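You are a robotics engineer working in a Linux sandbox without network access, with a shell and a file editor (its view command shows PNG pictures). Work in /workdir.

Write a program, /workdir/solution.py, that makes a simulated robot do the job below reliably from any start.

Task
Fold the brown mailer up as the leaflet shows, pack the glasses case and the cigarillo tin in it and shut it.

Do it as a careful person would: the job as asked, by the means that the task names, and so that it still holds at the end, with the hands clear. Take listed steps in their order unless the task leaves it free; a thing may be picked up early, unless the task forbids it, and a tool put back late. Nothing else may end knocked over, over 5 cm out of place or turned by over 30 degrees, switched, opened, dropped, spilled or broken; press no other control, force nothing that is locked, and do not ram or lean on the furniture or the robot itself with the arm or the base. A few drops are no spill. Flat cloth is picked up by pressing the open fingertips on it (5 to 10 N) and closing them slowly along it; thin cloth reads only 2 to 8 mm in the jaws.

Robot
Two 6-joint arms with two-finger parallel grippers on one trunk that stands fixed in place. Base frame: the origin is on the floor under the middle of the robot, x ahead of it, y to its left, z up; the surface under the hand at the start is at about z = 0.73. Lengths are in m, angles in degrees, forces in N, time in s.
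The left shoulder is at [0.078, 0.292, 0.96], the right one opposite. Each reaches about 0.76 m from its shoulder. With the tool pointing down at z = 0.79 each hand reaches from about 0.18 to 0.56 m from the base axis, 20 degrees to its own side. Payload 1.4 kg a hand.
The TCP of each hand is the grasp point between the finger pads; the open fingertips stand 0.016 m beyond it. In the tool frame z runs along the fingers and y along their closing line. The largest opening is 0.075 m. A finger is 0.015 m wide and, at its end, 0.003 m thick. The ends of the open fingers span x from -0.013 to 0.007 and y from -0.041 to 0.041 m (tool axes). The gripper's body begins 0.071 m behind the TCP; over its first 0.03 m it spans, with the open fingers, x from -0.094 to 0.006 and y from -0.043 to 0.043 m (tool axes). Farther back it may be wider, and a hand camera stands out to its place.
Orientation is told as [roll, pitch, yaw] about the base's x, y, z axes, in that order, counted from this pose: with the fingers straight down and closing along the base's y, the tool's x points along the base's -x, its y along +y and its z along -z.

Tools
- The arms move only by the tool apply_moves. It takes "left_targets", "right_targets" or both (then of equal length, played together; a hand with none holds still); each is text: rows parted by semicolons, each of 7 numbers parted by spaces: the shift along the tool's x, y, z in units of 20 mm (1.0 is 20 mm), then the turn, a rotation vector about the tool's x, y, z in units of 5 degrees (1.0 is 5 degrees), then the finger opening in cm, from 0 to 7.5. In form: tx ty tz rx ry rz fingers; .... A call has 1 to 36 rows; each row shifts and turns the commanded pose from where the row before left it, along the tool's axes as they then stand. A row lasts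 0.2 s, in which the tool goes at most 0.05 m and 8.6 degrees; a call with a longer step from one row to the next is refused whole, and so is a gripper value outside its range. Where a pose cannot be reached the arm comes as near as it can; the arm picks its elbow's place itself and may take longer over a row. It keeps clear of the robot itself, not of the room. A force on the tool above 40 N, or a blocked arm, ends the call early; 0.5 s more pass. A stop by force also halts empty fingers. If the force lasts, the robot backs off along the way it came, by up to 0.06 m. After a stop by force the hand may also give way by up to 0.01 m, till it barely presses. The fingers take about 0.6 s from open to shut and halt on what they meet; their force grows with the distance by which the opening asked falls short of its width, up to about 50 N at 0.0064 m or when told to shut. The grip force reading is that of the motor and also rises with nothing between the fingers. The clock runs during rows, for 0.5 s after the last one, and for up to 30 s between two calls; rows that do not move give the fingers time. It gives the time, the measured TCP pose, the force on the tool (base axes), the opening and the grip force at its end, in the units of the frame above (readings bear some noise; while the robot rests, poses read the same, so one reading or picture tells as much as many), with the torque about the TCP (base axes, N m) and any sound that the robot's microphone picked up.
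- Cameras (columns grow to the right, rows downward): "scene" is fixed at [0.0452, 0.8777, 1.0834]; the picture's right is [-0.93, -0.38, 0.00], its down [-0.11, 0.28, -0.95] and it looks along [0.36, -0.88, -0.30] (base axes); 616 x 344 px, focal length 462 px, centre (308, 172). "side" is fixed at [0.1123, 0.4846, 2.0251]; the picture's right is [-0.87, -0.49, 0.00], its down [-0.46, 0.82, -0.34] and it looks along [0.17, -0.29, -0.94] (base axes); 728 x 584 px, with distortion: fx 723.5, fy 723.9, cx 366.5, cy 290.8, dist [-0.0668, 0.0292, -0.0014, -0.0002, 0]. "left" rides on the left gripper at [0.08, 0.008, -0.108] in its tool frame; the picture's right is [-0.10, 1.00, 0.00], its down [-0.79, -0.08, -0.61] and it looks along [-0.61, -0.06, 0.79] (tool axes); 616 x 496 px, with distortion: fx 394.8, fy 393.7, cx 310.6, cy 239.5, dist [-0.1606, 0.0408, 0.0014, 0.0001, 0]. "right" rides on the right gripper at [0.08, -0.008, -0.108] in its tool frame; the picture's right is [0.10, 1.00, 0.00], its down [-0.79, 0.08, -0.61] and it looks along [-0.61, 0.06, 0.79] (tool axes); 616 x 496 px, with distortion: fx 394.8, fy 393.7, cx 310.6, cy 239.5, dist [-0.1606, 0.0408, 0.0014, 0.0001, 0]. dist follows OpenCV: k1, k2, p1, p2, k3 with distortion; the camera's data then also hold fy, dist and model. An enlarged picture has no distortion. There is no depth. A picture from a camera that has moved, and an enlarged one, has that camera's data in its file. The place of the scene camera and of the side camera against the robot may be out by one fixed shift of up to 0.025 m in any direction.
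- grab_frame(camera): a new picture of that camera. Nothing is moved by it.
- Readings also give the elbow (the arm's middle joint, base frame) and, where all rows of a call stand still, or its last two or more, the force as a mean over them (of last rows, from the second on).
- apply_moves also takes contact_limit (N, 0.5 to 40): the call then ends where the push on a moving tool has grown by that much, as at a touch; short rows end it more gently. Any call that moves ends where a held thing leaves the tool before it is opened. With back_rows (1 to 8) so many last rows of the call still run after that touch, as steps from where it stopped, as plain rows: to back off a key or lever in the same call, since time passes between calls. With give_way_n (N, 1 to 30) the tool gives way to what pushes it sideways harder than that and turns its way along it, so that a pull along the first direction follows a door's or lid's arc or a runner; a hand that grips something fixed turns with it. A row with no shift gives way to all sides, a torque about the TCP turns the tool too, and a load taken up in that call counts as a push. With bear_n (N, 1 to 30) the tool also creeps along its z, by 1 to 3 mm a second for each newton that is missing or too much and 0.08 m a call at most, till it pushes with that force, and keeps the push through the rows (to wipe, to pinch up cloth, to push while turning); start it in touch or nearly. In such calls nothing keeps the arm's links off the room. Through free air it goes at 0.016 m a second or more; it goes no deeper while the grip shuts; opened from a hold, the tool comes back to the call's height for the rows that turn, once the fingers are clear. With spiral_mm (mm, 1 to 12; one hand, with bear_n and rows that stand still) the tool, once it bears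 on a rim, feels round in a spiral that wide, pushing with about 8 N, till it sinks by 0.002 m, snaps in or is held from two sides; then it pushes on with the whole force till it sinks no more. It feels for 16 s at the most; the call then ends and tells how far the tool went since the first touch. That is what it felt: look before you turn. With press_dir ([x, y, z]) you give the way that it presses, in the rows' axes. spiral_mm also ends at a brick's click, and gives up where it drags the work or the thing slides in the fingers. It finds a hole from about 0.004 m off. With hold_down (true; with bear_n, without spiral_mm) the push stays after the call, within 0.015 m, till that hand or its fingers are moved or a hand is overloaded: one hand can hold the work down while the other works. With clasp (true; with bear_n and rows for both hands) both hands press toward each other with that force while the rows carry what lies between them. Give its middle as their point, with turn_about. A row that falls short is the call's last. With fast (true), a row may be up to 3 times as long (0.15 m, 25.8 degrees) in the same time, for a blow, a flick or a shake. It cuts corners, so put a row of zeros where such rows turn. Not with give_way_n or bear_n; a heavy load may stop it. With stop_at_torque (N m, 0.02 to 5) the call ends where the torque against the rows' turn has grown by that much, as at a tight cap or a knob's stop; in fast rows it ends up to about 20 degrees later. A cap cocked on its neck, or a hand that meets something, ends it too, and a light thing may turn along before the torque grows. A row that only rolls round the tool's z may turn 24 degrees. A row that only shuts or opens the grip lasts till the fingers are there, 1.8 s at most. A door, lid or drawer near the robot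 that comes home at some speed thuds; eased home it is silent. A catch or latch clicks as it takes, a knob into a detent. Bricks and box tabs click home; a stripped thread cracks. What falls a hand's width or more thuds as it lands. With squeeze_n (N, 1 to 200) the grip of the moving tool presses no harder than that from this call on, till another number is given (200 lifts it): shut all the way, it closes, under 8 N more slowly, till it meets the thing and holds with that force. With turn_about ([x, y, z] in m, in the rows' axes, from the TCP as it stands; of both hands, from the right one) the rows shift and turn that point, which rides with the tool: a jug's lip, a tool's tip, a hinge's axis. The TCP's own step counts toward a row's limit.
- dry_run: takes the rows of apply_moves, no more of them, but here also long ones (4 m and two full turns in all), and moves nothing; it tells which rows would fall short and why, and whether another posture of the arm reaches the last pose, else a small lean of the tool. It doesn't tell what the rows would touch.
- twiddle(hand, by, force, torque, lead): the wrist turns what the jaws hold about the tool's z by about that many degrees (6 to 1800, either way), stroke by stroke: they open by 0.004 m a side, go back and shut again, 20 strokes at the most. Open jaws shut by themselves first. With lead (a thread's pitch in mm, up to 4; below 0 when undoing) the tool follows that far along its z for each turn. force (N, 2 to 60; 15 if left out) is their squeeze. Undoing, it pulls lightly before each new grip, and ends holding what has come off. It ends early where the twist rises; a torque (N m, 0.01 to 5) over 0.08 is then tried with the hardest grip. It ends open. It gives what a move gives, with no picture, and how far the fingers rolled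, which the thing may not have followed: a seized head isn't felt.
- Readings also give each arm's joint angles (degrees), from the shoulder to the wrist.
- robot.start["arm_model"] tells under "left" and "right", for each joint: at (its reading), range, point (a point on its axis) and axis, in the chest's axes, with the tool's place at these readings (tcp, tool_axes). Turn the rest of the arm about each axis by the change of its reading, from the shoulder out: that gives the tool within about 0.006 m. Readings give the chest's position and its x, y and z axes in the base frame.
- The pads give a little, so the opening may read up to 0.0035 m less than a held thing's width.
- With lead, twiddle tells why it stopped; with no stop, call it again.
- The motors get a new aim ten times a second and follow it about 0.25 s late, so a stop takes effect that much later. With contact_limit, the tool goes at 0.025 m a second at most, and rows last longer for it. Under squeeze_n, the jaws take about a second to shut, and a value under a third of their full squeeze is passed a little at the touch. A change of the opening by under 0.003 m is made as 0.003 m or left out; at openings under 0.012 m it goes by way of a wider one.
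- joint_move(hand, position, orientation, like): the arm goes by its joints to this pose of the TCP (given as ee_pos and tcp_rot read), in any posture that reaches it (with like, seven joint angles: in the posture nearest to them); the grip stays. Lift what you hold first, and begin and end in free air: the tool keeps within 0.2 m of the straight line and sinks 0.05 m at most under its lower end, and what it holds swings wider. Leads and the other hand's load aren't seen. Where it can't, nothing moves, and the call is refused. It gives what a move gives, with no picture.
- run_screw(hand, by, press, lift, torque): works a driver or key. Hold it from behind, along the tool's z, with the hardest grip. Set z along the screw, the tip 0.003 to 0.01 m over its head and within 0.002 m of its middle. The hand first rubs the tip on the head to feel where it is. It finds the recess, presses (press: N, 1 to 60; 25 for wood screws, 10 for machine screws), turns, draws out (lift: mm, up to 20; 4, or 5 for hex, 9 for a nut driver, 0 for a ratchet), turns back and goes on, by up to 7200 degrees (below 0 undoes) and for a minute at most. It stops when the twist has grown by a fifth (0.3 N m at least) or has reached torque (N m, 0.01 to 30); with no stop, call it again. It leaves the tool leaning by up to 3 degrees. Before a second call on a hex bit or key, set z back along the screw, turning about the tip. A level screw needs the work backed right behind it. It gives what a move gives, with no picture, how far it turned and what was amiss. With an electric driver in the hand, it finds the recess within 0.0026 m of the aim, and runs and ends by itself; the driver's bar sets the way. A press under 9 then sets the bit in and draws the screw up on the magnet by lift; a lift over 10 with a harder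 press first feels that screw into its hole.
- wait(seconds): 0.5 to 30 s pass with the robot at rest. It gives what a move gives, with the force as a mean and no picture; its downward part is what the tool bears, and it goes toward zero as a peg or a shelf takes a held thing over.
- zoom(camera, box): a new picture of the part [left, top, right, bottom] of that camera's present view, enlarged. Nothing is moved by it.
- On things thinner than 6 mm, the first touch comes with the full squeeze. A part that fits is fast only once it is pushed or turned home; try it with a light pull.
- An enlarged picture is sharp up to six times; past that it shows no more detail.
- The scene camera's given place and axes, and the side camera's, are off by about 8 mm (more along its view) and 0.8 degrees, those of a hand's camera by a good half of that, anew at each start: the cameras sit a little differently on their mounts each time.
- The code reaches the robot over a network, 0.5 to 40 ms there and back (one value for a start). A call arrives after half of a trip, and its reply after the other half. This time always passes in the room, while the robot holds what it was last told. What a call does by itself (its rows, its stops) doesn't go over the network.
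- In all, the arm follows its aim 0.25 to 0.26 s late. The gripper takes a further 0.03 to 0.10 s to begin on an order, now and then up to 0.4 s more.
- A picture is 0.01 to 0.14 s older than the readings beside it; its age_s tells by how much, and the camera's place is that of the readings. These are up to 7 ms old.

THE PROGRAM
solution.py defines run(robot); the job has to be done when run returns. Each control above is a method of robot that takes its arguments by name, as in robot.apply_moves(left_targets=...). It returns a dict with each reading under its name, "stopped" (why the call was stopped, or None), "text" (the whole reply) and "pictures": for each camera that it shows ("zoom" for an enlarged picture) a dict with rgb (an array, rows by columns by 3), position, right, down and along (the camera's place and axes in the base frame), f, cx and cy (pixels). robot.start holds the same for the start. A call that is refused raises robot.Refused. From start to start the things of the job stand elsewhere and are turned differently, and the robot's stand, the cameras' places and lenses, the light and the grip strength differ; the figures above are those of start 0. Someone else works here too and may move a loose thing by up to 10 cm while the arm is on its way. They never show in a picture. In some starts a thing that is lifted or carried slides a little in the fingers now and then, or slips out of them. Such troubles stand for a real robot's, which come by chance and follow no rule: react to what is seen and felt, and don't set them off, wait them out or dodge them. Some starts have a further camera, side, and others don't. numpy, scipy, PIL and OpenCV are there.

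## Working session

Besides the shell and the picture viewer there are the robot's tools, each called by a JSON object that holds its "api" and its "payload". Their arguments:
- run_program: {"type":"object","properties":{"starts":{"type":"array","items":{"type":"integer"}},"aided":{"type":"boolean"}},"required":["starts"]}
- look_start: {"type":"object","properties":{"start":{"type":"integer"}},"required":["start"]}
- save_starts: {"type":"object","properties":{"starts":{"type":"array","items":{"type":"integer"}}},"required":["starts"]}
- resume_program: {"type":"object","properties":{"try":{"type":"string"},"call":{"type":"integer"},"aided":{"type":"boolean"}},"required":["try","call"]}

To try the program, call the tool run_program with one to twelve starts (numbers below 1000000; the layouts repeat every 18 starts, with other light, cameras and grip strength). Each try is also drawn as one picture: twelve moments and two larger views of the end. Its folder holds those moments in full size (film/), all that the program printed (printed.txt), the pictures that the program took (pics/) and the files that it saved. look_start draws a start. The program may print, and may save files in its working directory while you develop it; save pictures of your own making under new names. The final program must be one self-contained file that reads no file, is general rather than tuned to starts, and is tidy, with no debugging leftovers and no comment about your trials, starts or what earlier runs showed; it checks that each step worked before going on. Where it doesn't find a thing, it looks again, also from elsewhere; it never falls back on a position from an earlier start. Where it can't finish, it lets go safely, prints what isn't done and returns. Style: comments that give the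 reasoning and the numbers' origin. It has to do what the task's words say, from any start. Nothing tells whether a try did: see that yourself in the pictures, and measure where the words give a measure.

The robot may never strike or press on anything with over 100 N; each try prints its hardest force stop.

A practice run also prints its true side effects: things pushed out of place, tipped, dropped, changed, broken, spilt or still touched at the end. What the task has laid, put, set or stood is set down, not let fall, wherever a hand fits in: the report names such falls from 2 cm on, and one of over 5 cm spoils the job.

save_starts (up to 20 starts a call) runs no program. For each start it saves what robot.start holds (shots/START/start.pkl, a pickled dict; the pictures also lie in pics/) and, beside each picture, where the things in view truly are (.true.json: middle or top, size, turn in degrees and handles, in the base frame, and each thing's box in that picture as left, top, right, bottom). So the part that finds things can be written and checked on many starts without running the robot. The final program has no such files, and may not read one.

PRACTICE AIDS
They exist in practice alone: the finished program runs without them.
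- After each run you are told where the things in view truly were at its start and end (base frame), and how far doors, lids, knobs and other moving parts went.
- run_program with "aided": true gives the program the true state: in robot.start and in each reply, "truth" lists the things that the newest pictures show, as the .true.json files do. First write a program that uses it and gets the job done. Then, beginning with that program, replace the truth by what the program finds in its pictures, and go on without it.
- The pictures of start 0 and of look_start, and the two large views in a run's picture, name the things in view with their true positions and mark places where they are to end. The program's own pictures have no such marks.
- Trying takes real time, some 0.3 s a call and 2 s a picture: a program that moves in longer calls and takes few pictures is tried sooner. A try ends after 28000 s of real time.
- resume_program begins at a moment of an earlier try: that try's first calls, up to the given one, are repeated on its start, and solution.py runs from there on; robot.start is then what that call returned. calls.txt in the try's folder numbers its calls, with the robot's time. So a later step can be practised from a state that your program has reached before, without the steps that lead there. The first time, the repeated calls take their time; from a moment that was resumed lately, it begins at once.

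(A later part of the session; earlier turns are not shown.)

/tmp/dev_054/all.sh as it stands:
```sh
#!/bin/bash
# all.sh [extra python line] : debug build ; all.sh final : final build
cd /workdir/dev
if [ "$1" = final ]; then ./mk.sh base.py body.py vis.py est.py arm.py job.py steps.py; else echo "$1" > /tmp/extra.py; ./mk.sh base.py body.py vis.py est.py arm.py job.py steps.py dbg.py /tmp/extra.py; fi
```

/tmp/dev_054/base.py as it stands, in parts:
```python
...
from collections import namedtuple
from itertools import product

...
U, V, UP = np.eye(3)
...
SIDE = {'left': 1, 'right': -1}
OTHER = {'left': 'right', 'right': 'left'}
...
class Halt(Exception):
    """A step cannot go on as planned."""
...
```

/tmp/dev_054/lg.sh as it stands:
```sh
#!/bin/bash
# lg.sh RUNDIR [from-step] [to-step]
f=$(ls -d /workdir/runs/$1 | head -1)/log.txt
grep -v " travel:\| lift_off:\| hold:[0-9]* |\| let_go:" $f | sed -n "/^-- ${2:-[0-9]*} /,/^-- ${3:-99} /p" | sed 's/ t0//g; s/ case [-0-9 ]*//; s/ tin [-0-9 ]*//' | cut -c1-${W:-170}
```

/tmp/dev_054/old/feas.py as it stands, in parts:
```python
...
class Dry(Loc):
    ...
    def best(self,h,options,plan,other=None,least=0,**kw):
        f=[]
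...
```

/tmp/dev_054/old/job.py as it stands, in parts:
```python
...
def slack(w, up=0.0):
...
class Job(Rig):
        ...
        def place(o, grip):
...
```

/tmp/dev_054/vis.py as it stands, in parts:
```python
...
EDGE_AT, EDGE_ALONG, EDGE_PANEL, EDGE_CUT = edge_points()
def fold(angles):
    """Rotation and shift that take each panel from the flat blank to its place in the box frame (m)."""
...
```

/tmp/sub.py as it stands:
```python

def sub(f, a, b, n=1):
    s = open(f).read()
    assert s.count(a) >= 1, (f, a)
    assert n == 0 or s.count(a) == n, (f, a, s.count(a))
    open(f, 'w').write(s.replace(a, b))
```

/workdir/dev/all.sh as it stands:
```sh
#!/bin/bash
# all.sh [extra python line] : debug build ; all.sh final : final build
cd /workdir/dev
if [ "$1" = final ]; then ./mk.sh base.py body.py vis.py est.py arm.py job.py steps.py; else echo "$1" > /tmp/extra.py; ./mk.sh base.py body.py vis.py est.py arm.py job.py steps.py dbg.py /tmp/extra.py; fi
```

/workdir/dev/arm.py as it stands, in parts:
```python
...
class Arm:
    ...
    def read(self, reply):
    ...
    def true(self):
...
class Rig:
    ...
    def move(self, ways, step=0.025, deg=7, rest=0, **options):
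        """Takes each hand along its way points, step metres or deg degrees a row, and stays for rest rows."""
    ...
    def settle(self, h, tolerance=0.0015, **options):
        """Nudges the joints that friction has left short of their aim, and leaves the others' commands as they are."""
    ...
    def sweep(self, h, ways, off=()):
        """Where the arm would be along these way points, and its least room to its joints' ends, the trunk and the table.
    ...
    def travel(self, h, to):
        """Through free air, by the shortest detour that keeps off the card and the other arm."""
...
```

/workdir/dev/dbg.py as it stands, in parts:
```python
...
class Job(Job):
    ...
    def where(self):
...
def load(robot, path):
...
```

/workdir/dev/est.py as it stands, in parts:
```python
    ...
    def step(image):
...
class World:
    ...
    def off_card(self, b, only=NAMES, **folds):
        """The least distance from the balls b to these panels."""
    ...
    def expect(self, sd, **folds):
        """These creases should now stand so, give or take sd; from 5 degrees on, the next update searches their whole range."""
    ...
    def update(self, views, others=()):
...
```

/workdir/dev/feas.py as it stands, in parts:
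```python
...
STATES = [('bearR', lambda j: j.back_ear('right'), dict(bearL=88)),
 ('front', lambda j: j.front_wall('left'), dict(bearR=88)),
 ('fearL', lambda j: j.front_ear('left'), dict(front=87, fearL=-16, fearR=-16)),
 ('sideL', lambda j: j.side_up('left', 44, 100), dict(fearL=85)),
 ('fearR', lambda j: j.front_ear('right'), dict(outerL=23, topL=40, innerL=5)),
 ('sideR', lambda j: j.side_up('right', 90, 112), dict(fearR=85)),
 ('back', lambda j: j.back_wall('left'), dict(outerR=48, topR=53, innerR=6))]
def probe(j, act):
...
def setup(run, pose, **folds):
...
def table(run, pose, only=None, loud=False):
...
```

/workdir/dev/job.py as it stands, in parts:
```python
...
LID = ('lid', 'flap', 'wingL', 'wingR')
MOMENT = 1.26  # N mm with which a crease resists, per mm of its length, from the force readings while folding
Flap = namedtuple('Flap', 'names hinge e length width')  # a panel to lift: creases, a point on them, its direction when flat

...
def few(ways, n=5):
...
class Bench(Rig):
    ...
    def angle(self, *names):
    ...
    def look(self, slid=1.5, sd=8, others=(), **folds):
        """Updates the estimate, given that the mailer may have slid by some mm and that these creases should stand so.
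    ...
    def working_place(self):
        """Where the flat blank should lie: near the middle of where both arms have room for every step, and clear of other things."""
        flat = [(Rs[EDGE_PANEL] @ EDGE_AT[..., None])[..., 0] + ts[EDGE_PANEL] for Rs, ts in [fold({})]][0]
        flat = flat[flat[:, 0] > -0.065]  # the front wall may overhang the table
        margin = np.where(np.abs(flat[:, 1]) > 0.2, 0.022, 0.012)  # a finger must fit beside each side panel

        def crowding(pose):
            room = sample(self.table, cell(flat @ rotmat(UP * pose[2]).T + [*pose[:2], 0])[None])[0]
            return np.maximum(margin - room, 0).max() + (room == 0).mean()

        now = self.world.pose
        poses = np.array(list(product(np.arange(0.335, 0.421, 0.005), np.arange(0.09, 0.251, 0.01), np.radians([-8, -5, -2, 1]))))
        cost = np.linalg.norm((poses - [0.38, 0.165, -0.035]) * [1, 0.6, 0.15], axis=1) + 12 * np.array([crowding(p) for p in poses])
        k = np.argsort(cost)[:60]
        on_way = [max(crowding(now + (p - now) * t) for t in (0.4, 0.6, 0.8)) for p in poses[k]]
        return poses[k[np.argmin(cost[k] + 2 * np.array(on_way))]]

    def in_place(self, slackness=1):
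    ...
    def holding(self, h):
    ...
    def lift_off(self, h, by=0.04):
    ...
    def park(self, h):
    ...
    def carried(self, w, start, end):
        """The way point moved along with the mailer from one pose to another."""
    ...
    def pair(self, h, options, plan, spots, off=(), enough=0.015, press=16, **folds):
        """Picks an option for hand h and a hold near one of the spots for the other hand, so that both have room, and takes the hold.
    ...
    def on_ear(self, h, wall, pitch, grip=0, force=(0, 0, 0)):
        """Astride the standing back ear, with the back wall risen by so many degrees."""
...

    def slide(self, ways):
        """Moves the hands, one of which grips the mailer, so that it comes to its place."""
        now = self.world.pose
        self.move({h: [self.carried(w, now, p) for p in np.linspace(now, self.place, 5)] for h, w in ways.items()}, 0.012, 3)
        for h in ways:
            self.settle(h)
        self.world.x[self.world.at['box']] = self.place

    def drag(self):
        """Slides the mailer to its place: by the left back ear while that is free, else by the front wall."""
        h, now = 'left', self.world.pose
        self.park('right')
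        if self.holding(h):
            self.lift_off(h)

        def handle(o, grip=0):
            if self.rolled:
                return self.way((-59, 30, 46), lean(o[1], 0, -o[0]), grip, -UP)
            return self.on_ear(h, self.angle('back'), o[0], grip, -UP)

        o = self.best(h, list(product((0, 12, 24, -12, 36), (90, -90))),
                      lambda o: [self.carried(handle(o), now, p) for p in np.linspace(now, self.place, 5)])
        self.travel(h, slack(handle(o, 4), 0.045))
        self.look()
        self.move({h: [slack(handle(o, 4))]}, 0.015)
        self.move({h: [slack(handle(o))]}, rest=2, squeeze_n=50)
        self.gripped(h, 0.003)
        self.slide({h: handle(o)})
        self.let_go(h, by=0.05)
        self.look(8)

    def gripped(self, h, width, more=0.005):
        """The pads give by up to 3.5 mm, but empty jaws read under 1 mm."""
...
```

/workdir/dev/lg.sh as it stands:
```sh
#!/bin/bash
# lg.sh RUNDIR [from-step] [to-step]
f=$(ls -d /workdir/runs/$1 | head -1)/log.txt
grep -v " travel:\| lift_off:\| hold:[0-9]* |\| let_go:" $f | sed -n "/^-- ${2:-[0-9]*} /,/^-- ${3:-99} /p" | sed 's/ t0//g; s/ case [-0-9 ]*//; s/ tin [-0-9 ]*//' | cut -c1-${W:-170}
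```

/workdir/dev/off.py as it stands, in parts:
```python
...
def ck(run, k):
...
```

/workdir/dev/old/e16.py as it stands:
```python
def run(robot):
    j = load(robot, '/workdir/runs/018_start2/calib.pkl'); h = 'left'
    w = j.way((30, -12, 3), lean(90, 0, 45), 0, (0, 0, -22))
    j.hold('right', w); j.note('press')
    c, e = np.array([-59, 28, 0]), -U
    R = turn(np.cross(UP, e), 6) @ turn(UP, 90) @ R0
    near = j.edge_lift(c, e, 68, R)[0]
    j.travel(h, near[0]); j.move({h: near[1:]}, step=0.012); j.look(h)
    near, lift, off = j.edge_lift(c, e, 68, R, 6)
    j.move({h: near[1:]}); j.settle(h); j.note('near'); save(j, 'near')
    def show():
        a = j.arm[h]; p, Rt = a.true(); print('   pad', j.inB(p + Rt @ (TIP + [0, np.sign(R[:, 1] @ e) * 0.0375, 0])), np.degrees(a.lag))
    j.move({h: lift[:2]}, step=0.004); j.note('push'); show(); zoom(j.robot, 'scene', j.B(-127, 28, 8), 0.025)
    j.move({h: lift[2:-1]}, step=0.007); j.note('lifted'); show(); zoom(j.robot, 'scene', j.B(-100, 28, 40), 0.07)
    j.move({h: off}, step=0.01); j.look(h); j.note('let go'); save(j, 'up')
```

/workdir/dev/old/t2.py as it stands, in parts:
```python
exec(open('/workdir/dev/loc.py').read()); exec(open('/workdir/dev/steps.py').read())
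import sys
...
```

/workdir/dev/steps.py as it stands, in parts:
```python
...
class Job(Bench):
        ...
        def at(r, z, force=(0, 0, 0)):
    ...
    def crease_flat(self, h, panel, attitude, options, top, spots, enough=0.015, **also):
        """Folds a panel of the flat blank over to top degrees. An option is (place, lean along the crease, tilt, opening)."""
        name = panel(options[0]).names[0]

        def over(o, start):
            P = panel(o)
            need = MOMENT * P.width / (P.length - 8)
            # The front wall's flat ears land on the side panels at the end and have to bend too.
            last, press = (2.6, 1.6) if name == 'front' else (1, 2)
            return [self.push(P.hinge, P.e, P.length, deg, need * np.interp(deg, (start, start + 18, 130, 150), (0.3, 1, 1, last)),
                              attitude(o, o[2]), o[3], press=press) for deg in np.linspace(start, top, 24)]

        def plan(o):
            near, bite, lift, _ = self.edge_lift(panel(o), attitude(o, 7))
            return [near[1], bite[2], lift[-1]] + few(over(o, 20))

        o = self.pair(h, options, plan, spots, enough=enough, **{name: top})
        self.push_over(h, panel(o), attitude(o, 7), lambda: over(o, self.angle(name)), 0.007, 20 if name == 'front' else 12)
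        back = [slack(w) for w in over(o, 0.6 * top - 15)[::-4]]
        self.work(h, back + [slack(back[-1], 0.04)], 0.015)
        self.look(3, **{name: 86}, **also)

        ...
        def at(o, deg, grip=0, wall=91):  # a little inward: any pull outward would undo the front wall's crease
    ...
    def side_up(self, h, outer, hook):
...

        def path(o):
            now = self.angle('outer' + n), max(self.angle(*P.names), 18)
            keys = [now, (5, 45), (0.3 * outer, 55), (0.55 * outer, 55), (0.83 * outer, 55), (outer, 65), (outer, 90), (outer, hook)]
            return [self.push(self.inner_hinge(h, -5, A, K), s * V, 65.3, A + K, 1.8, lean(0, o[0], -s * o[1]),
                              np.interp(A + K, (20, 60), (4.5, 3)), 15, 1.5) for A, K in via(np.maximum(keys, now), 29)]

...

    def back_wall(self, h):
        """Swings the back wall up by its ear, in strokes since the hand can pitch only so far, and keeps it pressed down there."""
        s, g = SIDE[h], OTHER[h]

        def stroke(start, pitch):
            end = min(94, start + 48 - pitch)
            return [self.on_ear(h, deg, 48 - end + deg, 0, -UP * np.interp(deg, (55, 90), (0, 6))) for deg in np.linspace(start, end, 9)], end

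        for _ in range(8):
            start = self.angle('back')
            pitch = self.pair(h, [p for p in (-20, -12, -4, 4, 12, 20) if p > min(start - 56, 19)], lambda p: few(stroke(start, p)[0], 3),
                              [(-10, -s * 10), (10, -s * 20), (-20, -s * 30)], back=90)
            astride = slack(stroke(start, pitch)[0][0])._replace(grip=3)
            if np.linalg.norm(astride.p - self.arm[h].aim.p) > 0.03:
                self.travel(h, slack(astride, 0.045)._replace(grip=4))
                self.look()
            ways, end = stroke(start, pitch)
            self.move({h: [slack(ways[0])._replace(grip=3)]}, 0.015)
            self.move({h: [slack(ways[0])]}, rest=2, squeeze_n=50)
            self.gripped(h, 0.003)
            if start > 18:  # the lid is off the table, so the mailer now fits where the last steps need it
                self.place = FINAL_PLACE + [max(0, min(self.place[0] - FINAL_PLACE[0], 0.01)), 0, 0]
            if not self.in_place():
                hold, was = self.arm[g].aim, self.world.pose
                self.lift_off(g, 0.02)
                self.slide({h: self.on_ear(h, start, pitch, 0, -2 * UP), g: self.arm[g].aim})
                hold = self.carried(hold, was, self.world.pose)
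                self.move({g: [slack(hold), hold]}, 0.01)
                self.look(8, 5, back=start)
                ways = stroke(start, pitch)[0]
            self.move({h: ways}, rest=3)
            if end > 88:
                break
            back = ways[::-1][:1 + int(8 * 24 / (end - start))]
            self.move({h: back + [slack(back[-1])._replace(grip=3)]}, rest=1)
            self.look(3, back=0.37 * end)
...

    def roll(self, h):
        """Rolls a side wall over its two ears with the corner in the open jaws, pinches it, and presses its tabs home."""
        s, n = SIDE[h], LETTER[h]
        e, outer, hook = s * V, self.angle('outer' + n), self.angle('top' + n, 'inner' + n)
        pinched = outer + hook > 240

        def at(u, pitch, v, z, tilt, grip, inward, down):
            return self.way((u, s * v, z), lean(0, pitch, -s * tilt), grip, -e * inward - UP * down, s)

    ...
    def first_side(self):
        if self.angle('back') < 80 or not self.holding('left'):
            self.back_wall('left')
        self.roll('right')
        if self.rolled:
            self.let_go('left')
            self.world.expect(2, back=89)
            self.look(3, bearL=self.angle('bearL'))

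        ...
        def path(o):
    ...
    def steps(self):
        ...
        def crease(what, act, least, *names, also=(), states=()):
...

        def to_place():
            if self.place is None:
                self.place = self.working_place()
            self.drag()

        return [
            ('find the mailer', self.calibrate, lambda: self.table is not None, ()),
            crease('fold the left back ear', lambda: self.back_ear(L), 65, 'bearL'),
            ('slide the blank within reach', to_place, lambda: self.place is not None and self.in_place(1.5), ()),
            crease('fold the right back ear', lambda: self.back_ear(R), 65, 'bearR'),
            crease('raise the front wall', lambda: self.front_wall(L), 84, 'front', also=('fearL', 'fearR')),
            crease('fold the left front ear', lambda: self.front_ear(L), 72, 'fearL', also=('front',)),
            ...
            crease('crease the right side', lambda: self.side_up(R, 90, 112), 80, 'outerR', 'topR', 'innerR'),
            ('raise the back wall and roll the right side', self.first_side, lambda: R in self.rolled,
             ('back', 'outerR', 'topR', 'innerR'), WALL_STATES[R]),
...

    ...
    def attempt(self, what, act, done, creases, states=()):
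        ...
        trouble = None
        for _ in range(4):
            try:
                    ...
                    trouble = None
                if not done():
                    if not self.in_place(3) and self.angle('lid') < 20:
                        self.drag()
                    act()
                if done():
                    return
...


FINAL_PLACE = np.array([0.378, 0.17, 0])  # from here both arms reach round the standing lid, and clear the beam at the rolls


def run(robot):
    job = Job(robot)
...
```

View /workdir/pics/a.png

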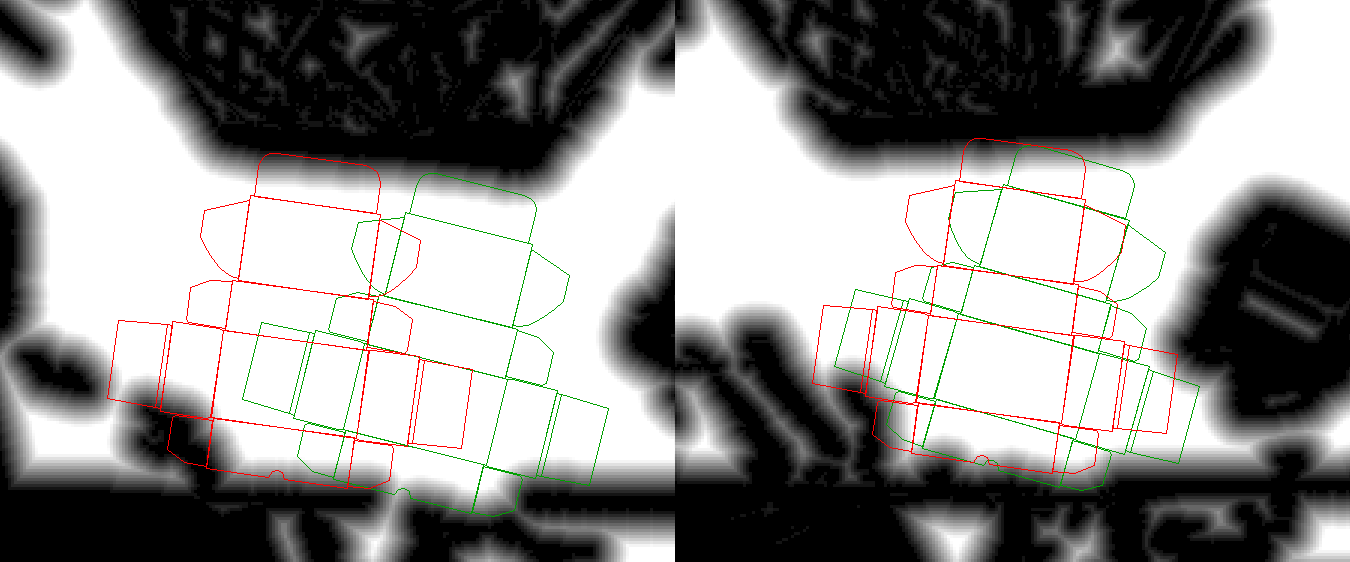

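```bash
cd /tmp; sed 's/start11//; s/bearR//;s/front//;s/fear.//g;s/side.//g;s/back//; s/[(),]//g' /tmp/map.txt | awk '{printf "%s %s %3s %4s %4s %4s %4s %4s %4s %4s%s", $1,$2,$3,$4,$5,$6,$7,$8,$9,$10,(NR%2?"   |  ":"\n")}'; python3 - <<'E'
import json
for s in (11,2,0):
    d=json.load(open('/workdir/shots/%d/pics/000_scene.true.json'%s)) if False else None
import glob
for s in (11,2,0,10,1,7):
    f=glob.glob('/workdir/shots/%d/**/*scene*.true.json'%s,recursive=True)[0]; d=json.load(open(f))
    T=d if isinstance(d,list) else d.get('things',d)
    print(s,[(t['name'],t.get('centre') or t.get('top'),t.get('size'),t.get('yaw')) for t in T if 'leaf' in t['name']])
E
```

```text
0.335 0.09 -16:  20g   6m  19m  24g  -5g  -6m -99m   |  0.335 0.09 -8:  20g  -3m  15m  17h   0g  22m   2g
0.335 0.09  0:  20g -99m  13h  27h   7m  19h  -2g   |  0.335 0.09  8:  20g -99m   9m   6m  17g   7h -99m
0.335 0.13 -16:  20g   6g  22h  24g -99m  -6m -99m   |  0.335 0.13 -8:  20g  -3m  16m  17h  -0g  21m   7g
0.335 0.13  0:  20g -99m  14h  27h   5g  22h   4g   |  0.335 0.13  8:  22g -99m  10m   4m  16g  10h   2g
0.335 0.17 -16:  20g   6m  17g  23g -99m  -6m -99m   |  0.335 0.17 -8:  34g  -3m  17g  17h -99m  21m  10g
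0.335 0.17  0:  22g -99m  16h  27h   5g  23g   9g   |  0.335 0.17  8:  33h -99m  10m   3m  18m  14h   8g
0.335 0.21 -16:  28g   6m  17g  22g -99m  -6m   7g   |  0.335 0.21 -8:  30g  -5m  17g  18h -99m  21m   9g
0.335 0.21  0:  28m -99m  20h  28h  -5m  23g  10g   |  0.335 0.21  8:  18g -99m  11m   1m  12m  17h  10m
0.335 0.25 -16:  27g   5m  19h  17h -99m -99m  -1g   |  0.335 0.25 -8:  28g -99m  21h  20h -99m  19m  11g
0.335 0.25  0:  31g -99m  24m  29h  -5m  29g  14m   |  0.335 0.25  8:  17g -99m  12g   3m   7m  21h  12m
0.35 0.09 -16:  20g  10g  21m  23h  -4g  10m   5g   |  0.35 0.09 -8:  20g   6m  18h  31h   8m  23g   4g
0.35 0.09  0:  20g  -3m  27h  41h  14m  23g   1g   |  0.35 0.09  8:  33m -99m  16m  22m  17g  22h  -2g
0.35 0.13 -16:  20g   7g  17g  24h -99m   9m   9g   |  0.35 0.13 -8:  20g   8m  19h  31h   6m  23g   8g
0.35 0.13  0:  37m  -2m  21m  41h  11m  23g   6g   |  0.35 0.13  8:  22g -99m  21m  20m  17g  23g  10h
0.35 0.17 -16:  20g   6g  18h  24h -99m   9m   9g   |  0.35 0.17 -8:  34g   6g  22h  32h   0m  23g  10g
0.35 0.17  0:  19m  -2m  24m  41h  11m  23g   9g   |  0.35 0.17  8:  21m -99m  23m  18m  22m  23g  16h
0.35 0.21 -16:  29g   6g  24h  25h -99m   9m   9g   |  0.35 0.21 -8:  30g   7m  27h  32h  -5m  23g  14h
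0.35 0.21  0:  18g  -2m  26m  42h  11m  29g  15m   |  0.35 0.21  8:  34g -99m  24m  17m  15m  29g  17m
0.35 0.25 -16:  23m   6g  26h  27h -99m   2m  10h   |  0.35 0.25 -8:  28g   6m  29g  34h -99m  29g  12g
0.35 0.25  0:  16m  -4m  24m  42h  10m  29g  15m   |  0.35 0.25  8:  34g -99m  22m  16m  17m  17m  16m
0.365 0.09 -16:  20g  11g  26h  37h   1m  23g   7g   |  0.365 0.09 -8:  20g   9g  24m  45h  18m  23g   5g
0.365 0.09  0:  20g   8m  29g  55h  18m  23g   8h   |  0.365 0.09  8:  22g -99m  18m  37m  17g  23g  13g
0.365 0.13 -16:  20g   8g  28h  38h   1m  23g   9g   |  0.365 0.13 -8:  16m   9g  29g  45h  10m  23g   9g
0.365 0.13  0:  22g   8m  24m  55h  26m  23g  13h   |  0.365 0.13  8:  18m  -2m  27m  35m  17g  23g  16g
0.365 0.17 -16:  29g   5g  29g  38h   1m  23g  13h   |  0.365 0.17 -8:  21g   7g  29g  46h   4m  23g  15h
0.365 0.17  0:  36g   9g  29g  56h  26m  23g  17m   |  0.365 0.17  8:  18g   2m  16m  34m  25m  23g  16m
0.365 0.21 -16:  26g   6g  29g  39h  -4m  23g  10h   |  0.365 0.21 -8:  26m  10g  29g  47h   2m  29g  19g
0.365 0.21  0:  31g   9g  29g  57h  20m  29g  16m   |  0.365 0.21  8:  32m   4m  17m  33m  19m  29g  16m
0.365 0.25 -16:  25g   6g  28h  42h -99m  17m  19h   |  0.365 0.25 -8:  26m   6g  29g  45h -99m  29g  16h
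0.365 0.25  0:  31g   6g  29g  21h  -1m  29g  16h   |  0.365 0.25  8:  34g   3m  17m  32m  16m  29g  15m
11 []
2 []
0 []
10 []
1 []
7 []
```

View /workdir/shots/11/pics/000_scene.png

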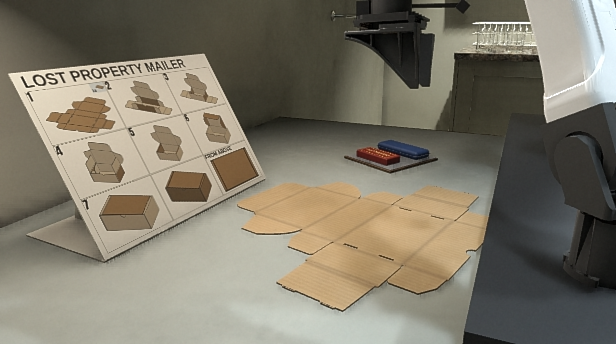

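```bash
cd /tmp
OMP_NUM_THREADS=1 python3 - <<'E'
exec(open('/workdir/dev/feas.py').read())
for back in (0,20,35):
  for pose in ((.38,.17,-2),(.375,.24,0)):
    folds={}; line=''
    for name,act,f in STATES:
        folds.update(f)
        if name=='bearR': folds['back']=back; continue
        j=setup('054_start11',pose,**folds); r=probe(j,act)
        h='left' if name in('front','fearL','sideL','back') else 'right'
        d=j.world.off_card(j.sweep(h,r['ways']).true,('back','bearL','bearR')+LID) if 'ways' in r else 0
        line+=' %s %2.0f%s/%2.0f'%(name,min(r['spare'])*1000,'mhg'[np.argmin(r['spare'])],d*1000)
    print(back,pose,line)
E
W=190 /workdir/dev/lg.sh 054_start2 9 10 | grep "back_wall\|slide" | cut -c1-150
```

```text
0 (0.38, 0.17, -2)  front  9g/13 fearL 29g/43 sideL 68h/55 fearR 24m/59 sideR 23g/53 back 21g/-7
0 (0.375, 0.24, 0)  front  6g/ 9 fearL 29g/43 sideL 27h/55 fearR 15m/59 sideR 29g/43 back 22h/-7
20 (0.38, 0.17, -2)  front  9g/ 5 fearL 30g/35 sideL 68h/48 fearR 24m/44 sideR 23g/44 back 19g/-7
20 (0.375, 0.24, 0)  front  6g/-1 fearL 30g/35 sideL 27h/48 fearR 15m/44 sideR 29g/31 back 18m/-7
35 (0.38, 0.17, -2)  front  9g/ 3 fearL 17g/37 sideL 43h/44 fearR 24m/37 sideR 19g/31 back 16m/-7
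35 (0.375, 0.24, 0)  front  6g/-1 fearL 27g/37 sideL 49h/44 fearR 15m/37 sideR 19h/17 back 15m/-7
365.6 #241 back_wall:1474 0.4s LOOK m0.82 box [-0.9  1.4  0.5] topL+5 
367.4 #242 back_wall:1476 |  | l [84 93 22] e[-3 -2 -6] g30 F[-1 0 0]
368.7 #243 back_wall:1477 | bearL=91 | l [85 95 21] e[-2 0 -7] g2 F[0 1 3]
373.2 #244 back_wall:1489 | back=57 bearL=89 box 353 180 -5 | l [44 100 32] e[-12 5 -14] g2 F[3 1 -2]
375.7 #245 back_wall:1493 | back=20 bearL=88 box 354 179 -6 | l [75 96 43] e[2 1 -1] g30 F[-2 1 1]
375.7 #248 back_wall:1494 1.0s LOOK m0.85 box [-0.8  0.7  0. ] topL+5 
379.1 #249 back_wall:1476 |  | l [78 94 34] e[1 -1 -4] g30 F[-5 0 0]
380.4 #250 back_wall:1477 | bearL=91 | l [76 96 36] e[-1 1 -3] g2 F[-5 0 -1]
384.4 #252 slide:1249 |  box 376 171 -1 | l [91 97 36] e[-2 1 -3] g2 F[-5 0 0] r [42 -29 22] e[-1 -3 -4] g0 F[2 4 -1]
389.8 #262 back_wall:1485 1.0s LOOK m0.81 box [ 1.5 -1.7 -0. ] topL+5 
393.1 #263 back_wall:1487 | back=21 bearL=90 outerR=46 box 382 168 0 | r [13 -20 8] e[-3 1 2] g0 F[-3 -2 21]
397.7 #264 back_wall:1489 | back=86 box 380 169 1 | l [32 97 30] e[-6 2 -9] g2 F[3 1 4]
399.6 #265 back_wall:1493 | back=32 bearL=88 | l [46 97 37] e[-4 2 -7] g30 F[-1 -1 0]
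399.6 #268 back_wall:1494 1.9s LOOK m0.80 box [-1.4  1.   0.3] topL+5 
403.8 #269 back_wall:1476 |  | l [70 97 38] e[2 2 -4] g30 F[-4 0 1]
405.1 #270 back_wall:1477 | bearL=89 | l [69 95 39] e[0 0 -3] g2 F[-2 0 2]
409.6 #271 back_wall:1489 | back=92 box 378 169 2 | l [30 95 27] e[-4 0 -9] g2 F[6 0 5]
410.6 #272 back_wall:1497 | back=89 | l [31 96 28] e[-4 1 -8] g2 F[2 1 6]
413.9 #276 back_wall:1499 1.1s LOOK m0.90 box [-0.4  0.4  0.1] topL+5 
```

```bash
cd /workdir/dev; python3 - <<'E'
exec(open('/tmp/sub.py').read())
s = open('steps.py').read()
a = s.index("    def back_wall(self, h):"); b = s.index("    def roll(self, h):")
new = '''    def back_wall(self, h):
        """Swings the back wall up by its ear, as far as the hand can pitch in one stroke. Once it stands, the hand keeps it there."""
        s, start = SIDE[h], self.angle('back')

        def stroke(pitch):
            end = min(94, start + 48 - pitch)
            return [self.on_ear(h, deg, 48 - end + deg, 0, -UP * np.interp(deg, (55, 90), (0, 6))) for deg in np.linspace(start, end, 9)], end

        pitch = self.pair(h, [p for p in (-20, -12, -4, 4, 12, 20) if p > min(start - 56, 19)], lambda p: few(stroke(p)[0], 3),
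                          [(-10, -s * 10), (10, -s * 20), (-20, -s * 30)], back=90)
        if np.linalg.norm(stroke(pitch)[0][0].p - self.arm[h].aim.p) > 0.03:
            self.travel(h, slack(stroke(pitch)[0][0], 0.045)._replace(grip=4))
            self.look()
        ways, end = stroke(pitch)
        self.move({h: [slack(ways[0])._replace(grip=3)]}, 0.015)
        self.move({h: [slack(ways[0])]}, rest=2, squeeze_n=50)
        self.gripped(h, 0.003)
        self.move({h: ways}, rest=3)
        if end > 88:
            self.move({h: [self.on_ear(h, 91, 45, 0, -10 * UP)]})
            self.lift_off(OTHER[h], 0.11)
            self.look(3, 5, back=89)
        else:
            back = ways[::-1][:1 + int(8 * 24 / (end - start))]
            self.move({h: back + [slack(back[-1])._replace(grip=3)]}, rest=1)
            self.look(3, back=0.37 * end)

'''
open('steps.py', 'w').write(s[:a] + new + s[b:])
sub('steps.py', '''        if self.angle('back') < 80 or not self.holding('left'):
            self.back_wall('left')
        self.roll('right')
''', '''        for _ in range(8):
            if self.holding('left') and self.angle('back') > 80:
                break
            self.back_wall('left')
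        else:
            raise Halt('the back wall does not stay up')
        self.roll('right')
''')
sub('steps.py', '''        def to_place():
            if self.place is None:
                self.place = self.working_place()
            self.drag()
''', '''        def slide(where):
            def there():
                self.place = where()
                return self.in_place(1.5)
            return 'slide the mailer within reach', self.drag, there, ()

        def roomy():
            """Where the leaflet's stand keeps the flat blank too near the robot, the lid has to come off the table first."""
            return self.place[0] > 0.367 or self.angle('back') > 12
''')
sub('steps.py', '''            ('slide the blank within reach', to_place, lambda: self.place is not None and self.in_place(1.5), ()),
''', '''            slide(self.working_place),
''')
sub('steps.py', '''            crease('raise the front wall',''', '''            ('tip the lid up', lambda: self.back_wall(L), roomy, ('back',)),
            slide(self.working_place),
            crease('raise the front wall',''')
sub('steps.py', '''            ('raise the back wall and roll''', '''            slide(lambda: FINAL_PLACE + U * np.clip(self.place[0] - FINAL_PLACE[0], 0, 0.01)),
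            ('raise the back wall and roll''')
sub('steps.py', '''                if not done():
                    if not self.in_place(3) and self.angle('lid') < 20:
                        self.drag()
                    act()
''', '''                if not done() and not self.in_place(3) and self.angle('lid') < 20:
                    self.drag()
                if not done():
                    act()
''')
sub('job.py', '''        """Where the flat blank should lie: near the middle of where both arms have room for every step, and clear of other things."""
        flat = [(Rs[EDGE_PANEL] @ EDGE_AT[..., None])[..., 0] + ts[EDGE_PANEL] for Rs, ts in [fold({})]][0]
        flat = flat[flat[:, 0] > -0.065]  # the front wall may overhang the table
''', '''        """Where the flat blank should lie: near the middle of where both arms have room for every step, and clear of other things."""
        tipped = self.angle('back') > 12
        Rs, ts = fold({})
        flat = np.einsum('nij,nj->ni', Rs[EDGE_PANEL], EDGE_AT) + ts[EDGE_PANEL]
        # The front wall may overhang the table. The stand leans back by 30 degrees, which leaves a raised lid 6 cm more.
        flat = flat[(flat[:, 0] > -0.065) & (flat[:, 0] < (0.24 if tipped else 1))]
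''')
sub('job.py', "np.arange(0.335, 0.421, 0.005)", "np.arange(0.37 if tipped else 0.335, 0.421, 0.005)")
sub('job.py', "(poses - [0.38, 0.165, -0.035])", "(poses - FINAL_PLACE + UP * 0.02)")
sub('steps.py', '''FINAL_PLACE = np.array([0.378, 0.17, 0])  # from here both arms reach round the standing lid, and clear the beam at the rolls


''', '')
sub('job.py', "Flap = namedtuple", "FINAL_PLACE = np.array([0.378, 0.17, 0])  # from here both arms reach round the standing lid, and clear the trunk at the rolls\nFlap = namedtuple")
sub('job.py', '''    def slide(self, ways):
        """Moves the hands, one of which grips the mailer, so that it comes to its place."""
        now = self.world.pose
        self.move({h: [self.carried(w, now, p) for p in np.linspace(now, self.place, 5)] for h, w in ways.items()}, 0.012, 3)
        for h in ways:
            self.settle(h)
        self.world.x[self.world.at['box']] = self.place

''', '')
sub('job.py', '''        h, now = 'left', self.world.pose
        self.park('right')''', '''        h = 'left'
        self.park('right')''')
sub('job.py', '''        o = self.best(h, list(product((0, 12, 24, -12, 36), (90, -90))),
                      lambda o: [self.carried(handle(o), now, p) for p in np.linspace(now, self.place, 5)])
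''', '''        def path(o):
            return [self.carried(handle(o), self.world.pose, p) for p in np.linspace(self.world.pose, self.place, 5)]

        o = self.best(h, list(product((0, 12, 24, -12, 36), (90, -90))), path)
''')
sub('job.py', '''        self.slide({h: handle(o)})
''', '''        self.move({h: path(o)}, 0.012, 3)
        self.settle(h)
        self.world.x[self.world.at['box']] = self.place
''')
sub('steps.py', "o = self.pair(h, options, plan, spots, enough=enough, **{name: top})", "o = self.pair(h, options, plan, spots, [n for n in ('bearL', 'bearR') if n != name], enough, **{name: top})")
sub('feas.py', "lambda j: j.back_wall('left')", "lambda j: j.back_wall('left')")
E
grep -n "def pose" -A2 est.py; cd /tmp;  OMP_NUM_THREADS=1 python3 - <<'E'
exec(open('/workdir/dev/feas.py').read())
for run in sorted(glob.glob('/workdir/runs/054_start*'))+sorted(glob.glob('/workdir/runs/049_start16')):
    r=run.split('/')[-1]; j=ck(r,2); p=j.working_place(); j.world.x[j.world.at['box']]=p; p1=j.working_place(); j.world.expect(1,back=20); p2=j.working_place()
    print(r,*[x*[1000,1000,57.3] for x in (p,p1,p2)])
print(table('054_start11',(.38,.17,-2),loud=True))
E
cd /workdir/dev; (TAG=n START=2 timeout 550 python3 t2.py 0 19 2>&1 | cut -c1-170 | tail -30)
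```

```text
69:    def pose(self):
70-        return self.x[self.at['box']]
71-
054_start0 [355. 220.  -2.] [350. 190.   1.] [380. 180.  -2.]
054_start11 [335. 210.  -8.] [335. 210.  -8.] [380. 170.  -2.]
054_start13 [380. 170.  -2.] [380. 170.  -2.] [380. 170.  -2.]
054_start2 [355. 170.  -8.] [355. 170.  -2.] [380. 180.  -5.]
054_start3 [385. 170.  -2.] [385. 170.  -2.] [385. 170.  -2.]
054_start5 [385. 170.  -2.] [380. 170.   1.] [380. 170.   1.]
054_start8 [380. 170.  -2.] [380. 170.  -2.] [380. 170.  -2.]
054_start9 [375. 240.   1.] [375. 240.   1.] [375. 240.   1.]
049_start16 [420. 170.   1.] [420. 170.   1.] [420. 170.   1.]
start11 (0.38, 0.17, -2): bearR  29m (88, 12, 25, 3) (array([34., 20.]), array([-20.,  -9.,   3.]))
 front   9g (26, 24, 7, 5) (array([32., -0.]), array([20., -9., -3.]))
 fearL  29g (0, np.float64(-16.0)) (array([ 32., -52.]), array([ 38.,  -4., -38.]))
 sideL  68h (0, 15) (array([ 14., -30.]), array([20., -9., -3.]))
 fearR  24m (15, np.float64(46.0)) (array([34., 50.]), array([-20.,  -9.,   3.]))
 sideR  23g (0, 15) (array([14., 30.]), array([-20.,  -9.,   3.]))
 back  21g -12 (array([ 13., -19.]), array([  2., -40.,  23.]))

  5.7 0 find the mailer (1s) |  | box 346 140 -16.0 t0 | 
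 36.2 1 fold the left back ear (6s) | bearL=87 | box 346 140 -16.2 t0 | 
 54.8 2 slide the mailer within reach (7s) |  | box 381 170 -2.1 t0 | 
 87.0 3 fold the right back ear (8s) | bearR=88 | box 381 170 -1.8 t0 | 
 87.0 4 tip the lid up (0s) |  | box 381 170 -1.8 t0 | 
 87.0 5 slide the mailer within reach (0s) |  | box 381 170 -1.8 t0 | 
127.6 6 raise the front wall (10s) | front=92 fearL=-14 fearR=-36 | box 396 172 -3.1 t0 | 
153.5 7 fold the left front ear (7s) | fearL=87 | box 397 173 -3.1 t0 | 
HALT it does not stay
```

```bash
cd /workdir/dev; python3 - <<'E'
exec(open('/tmp/sub.py').read())
sub('steps.py', '''            def there():
                self.place = where()
''', '''            where = cache(where)

            def there():
                self.place = where()
''')
sub('steps.py', '''roomy, ('back',)),
            slide(self.working_place),''', '''roomy, ('back',)),
            slide(lambda: self.working_place() if self.angle('back') > 12 else self.place),''')
sub('base.py', "from itertools import product", "from functools import cache\nfrom itertools import product")
E
(TAG=n START=2 timeout 550 python3 t2.py 6 7 v 2>&1 | cut -c1-250 | tail -12); (TAG=m START=11 FOOT=0.652 timeout 550 python3 t2.py 0 8 2>&1 | cut -c1-150 | tail -12)
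```

```text
102.6 raise_edge:34 |  | box 381 170 -1.7 t0 | base/Lfp0:17.2 base/Rfm0:24.3
103.3 raise_edge:37 |  | box 381 170 -1.7 t0 | base/Rfm0:18.0
104.4 raise_edge:39 |  | box 381 170 -1.7 t0 | base/Rfm0:18.0 Lfp0/table:9.9
105.5 raise_edge:42 |  | box 382 170 -1.7 t0 | Lfp0/table:5.3 base/Rfm0:23.8 front/Lfp0:4.7
109.0 raise_edge:43 | front=46 | box 382 170 -1.8 t0 | Lfp0/table:0.7 base/Rfm0:22.8 front/Lfp0:10.5
110.7 raise_edge:44 | front=20 | box 382 170 -1.7 t0 | base/Rfm0:24.5 front/Lfp0:6.9
111.8 crease_flat:92 |  | box 382 170 -1.7 t0 | base/Rfm0:19.3
112.7 crease_flat:92 |  | box 382 170 -1.7 t0 | base/Rfm0:18.4
124.7 crease_flat:92 | front=161 fearL=-25 fearR=-54 | box 396 172 -3.1 t0 | base/Rfm0:32.2 front/Lfp0:14.2 front/Lfp1:1.3 fearL/outerL:6.0 fearR/outerR:6.1 fearL/Lfp3:4.3 front/Rfm0:2.5
127.6 crease_flat:94 | front=92 fearL=-14 fearR=-36 | box 396 172 -3.1 t0 | base/Rfm0:30.2 front/Lfp0:8.4 front/Rfm0:2.0 fearL/outerL:3.8 fearL/Lfp3:2.0
127.6 6 raise the front wall (10s) |  | box 396 172 -3.1 t0 | 
  5.5 0 find the mailer (1s) |  | box 306 27 -14.0 t0 | 
 36.6 1 fold the left back ear (6s) | bearL=87 | box 306 27 -14.1 t0 | 
 57.0 2 slide the mailer within reach (7s) |  | box 336 171 -2.2 t0 | 
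 86.7 3 fold the right back ear (7s) | bearR=88 | box 336 172 -2.0 t0 | 
109.6 4 tip the lid up (7s) | back=28 | box 332 174 0.2 t0 | 
127.2 5 slide the mailer within reach (3s) |  | box 380 170 -2.1 t0 | 
164.2 6 raise the front wall (4s) | front=87 fearL=-13 fearR=-20 | box 398 169 -3.3 t0 | 
189.9 7 fold the left front ear (3s) | fearL=87 | box 399 170 -3.4 t0 | 
```

```bash
cd /workdir/dev; W=120 ./lg.sh 054_start8 3 4 | grep "box" | cut -c1-110; ./all.sh 'FIX=False'; python3 -c "import ast;ast.parse(open('/workdir/solution.py').read())"
```

```text
104.6 #74 hold:1190 0.4s LOOK m0.89 box [-0.9 -1.6  0.3]  
114.2 #80 raise_edge:1315 0.4s LOOK m0.86 box [-0.6 -1.6  0.3]  
125.4 #91 raise_edge:1325 1.0s LOOK m0.85 box [-0.5 -1.1  0.2]  
138.8 #95 crease_flat:1372 | fearL=-21 fearR=-26 front=146 box 384 170 -2 | l [12 23 39] e[-4 2 9] g51 F[-9 4 
141.7 #99 crease_flat:1375 2.7s LOOK m0.86 box [-1.5 -0.9  0.2] fearL+6 bearL-3 
159.6 #107 crease_flat:1375 2.7s LOOK m0.88 box [-1.4 -1.4  0.2] fearR-3 front+3 bearL-3 
```

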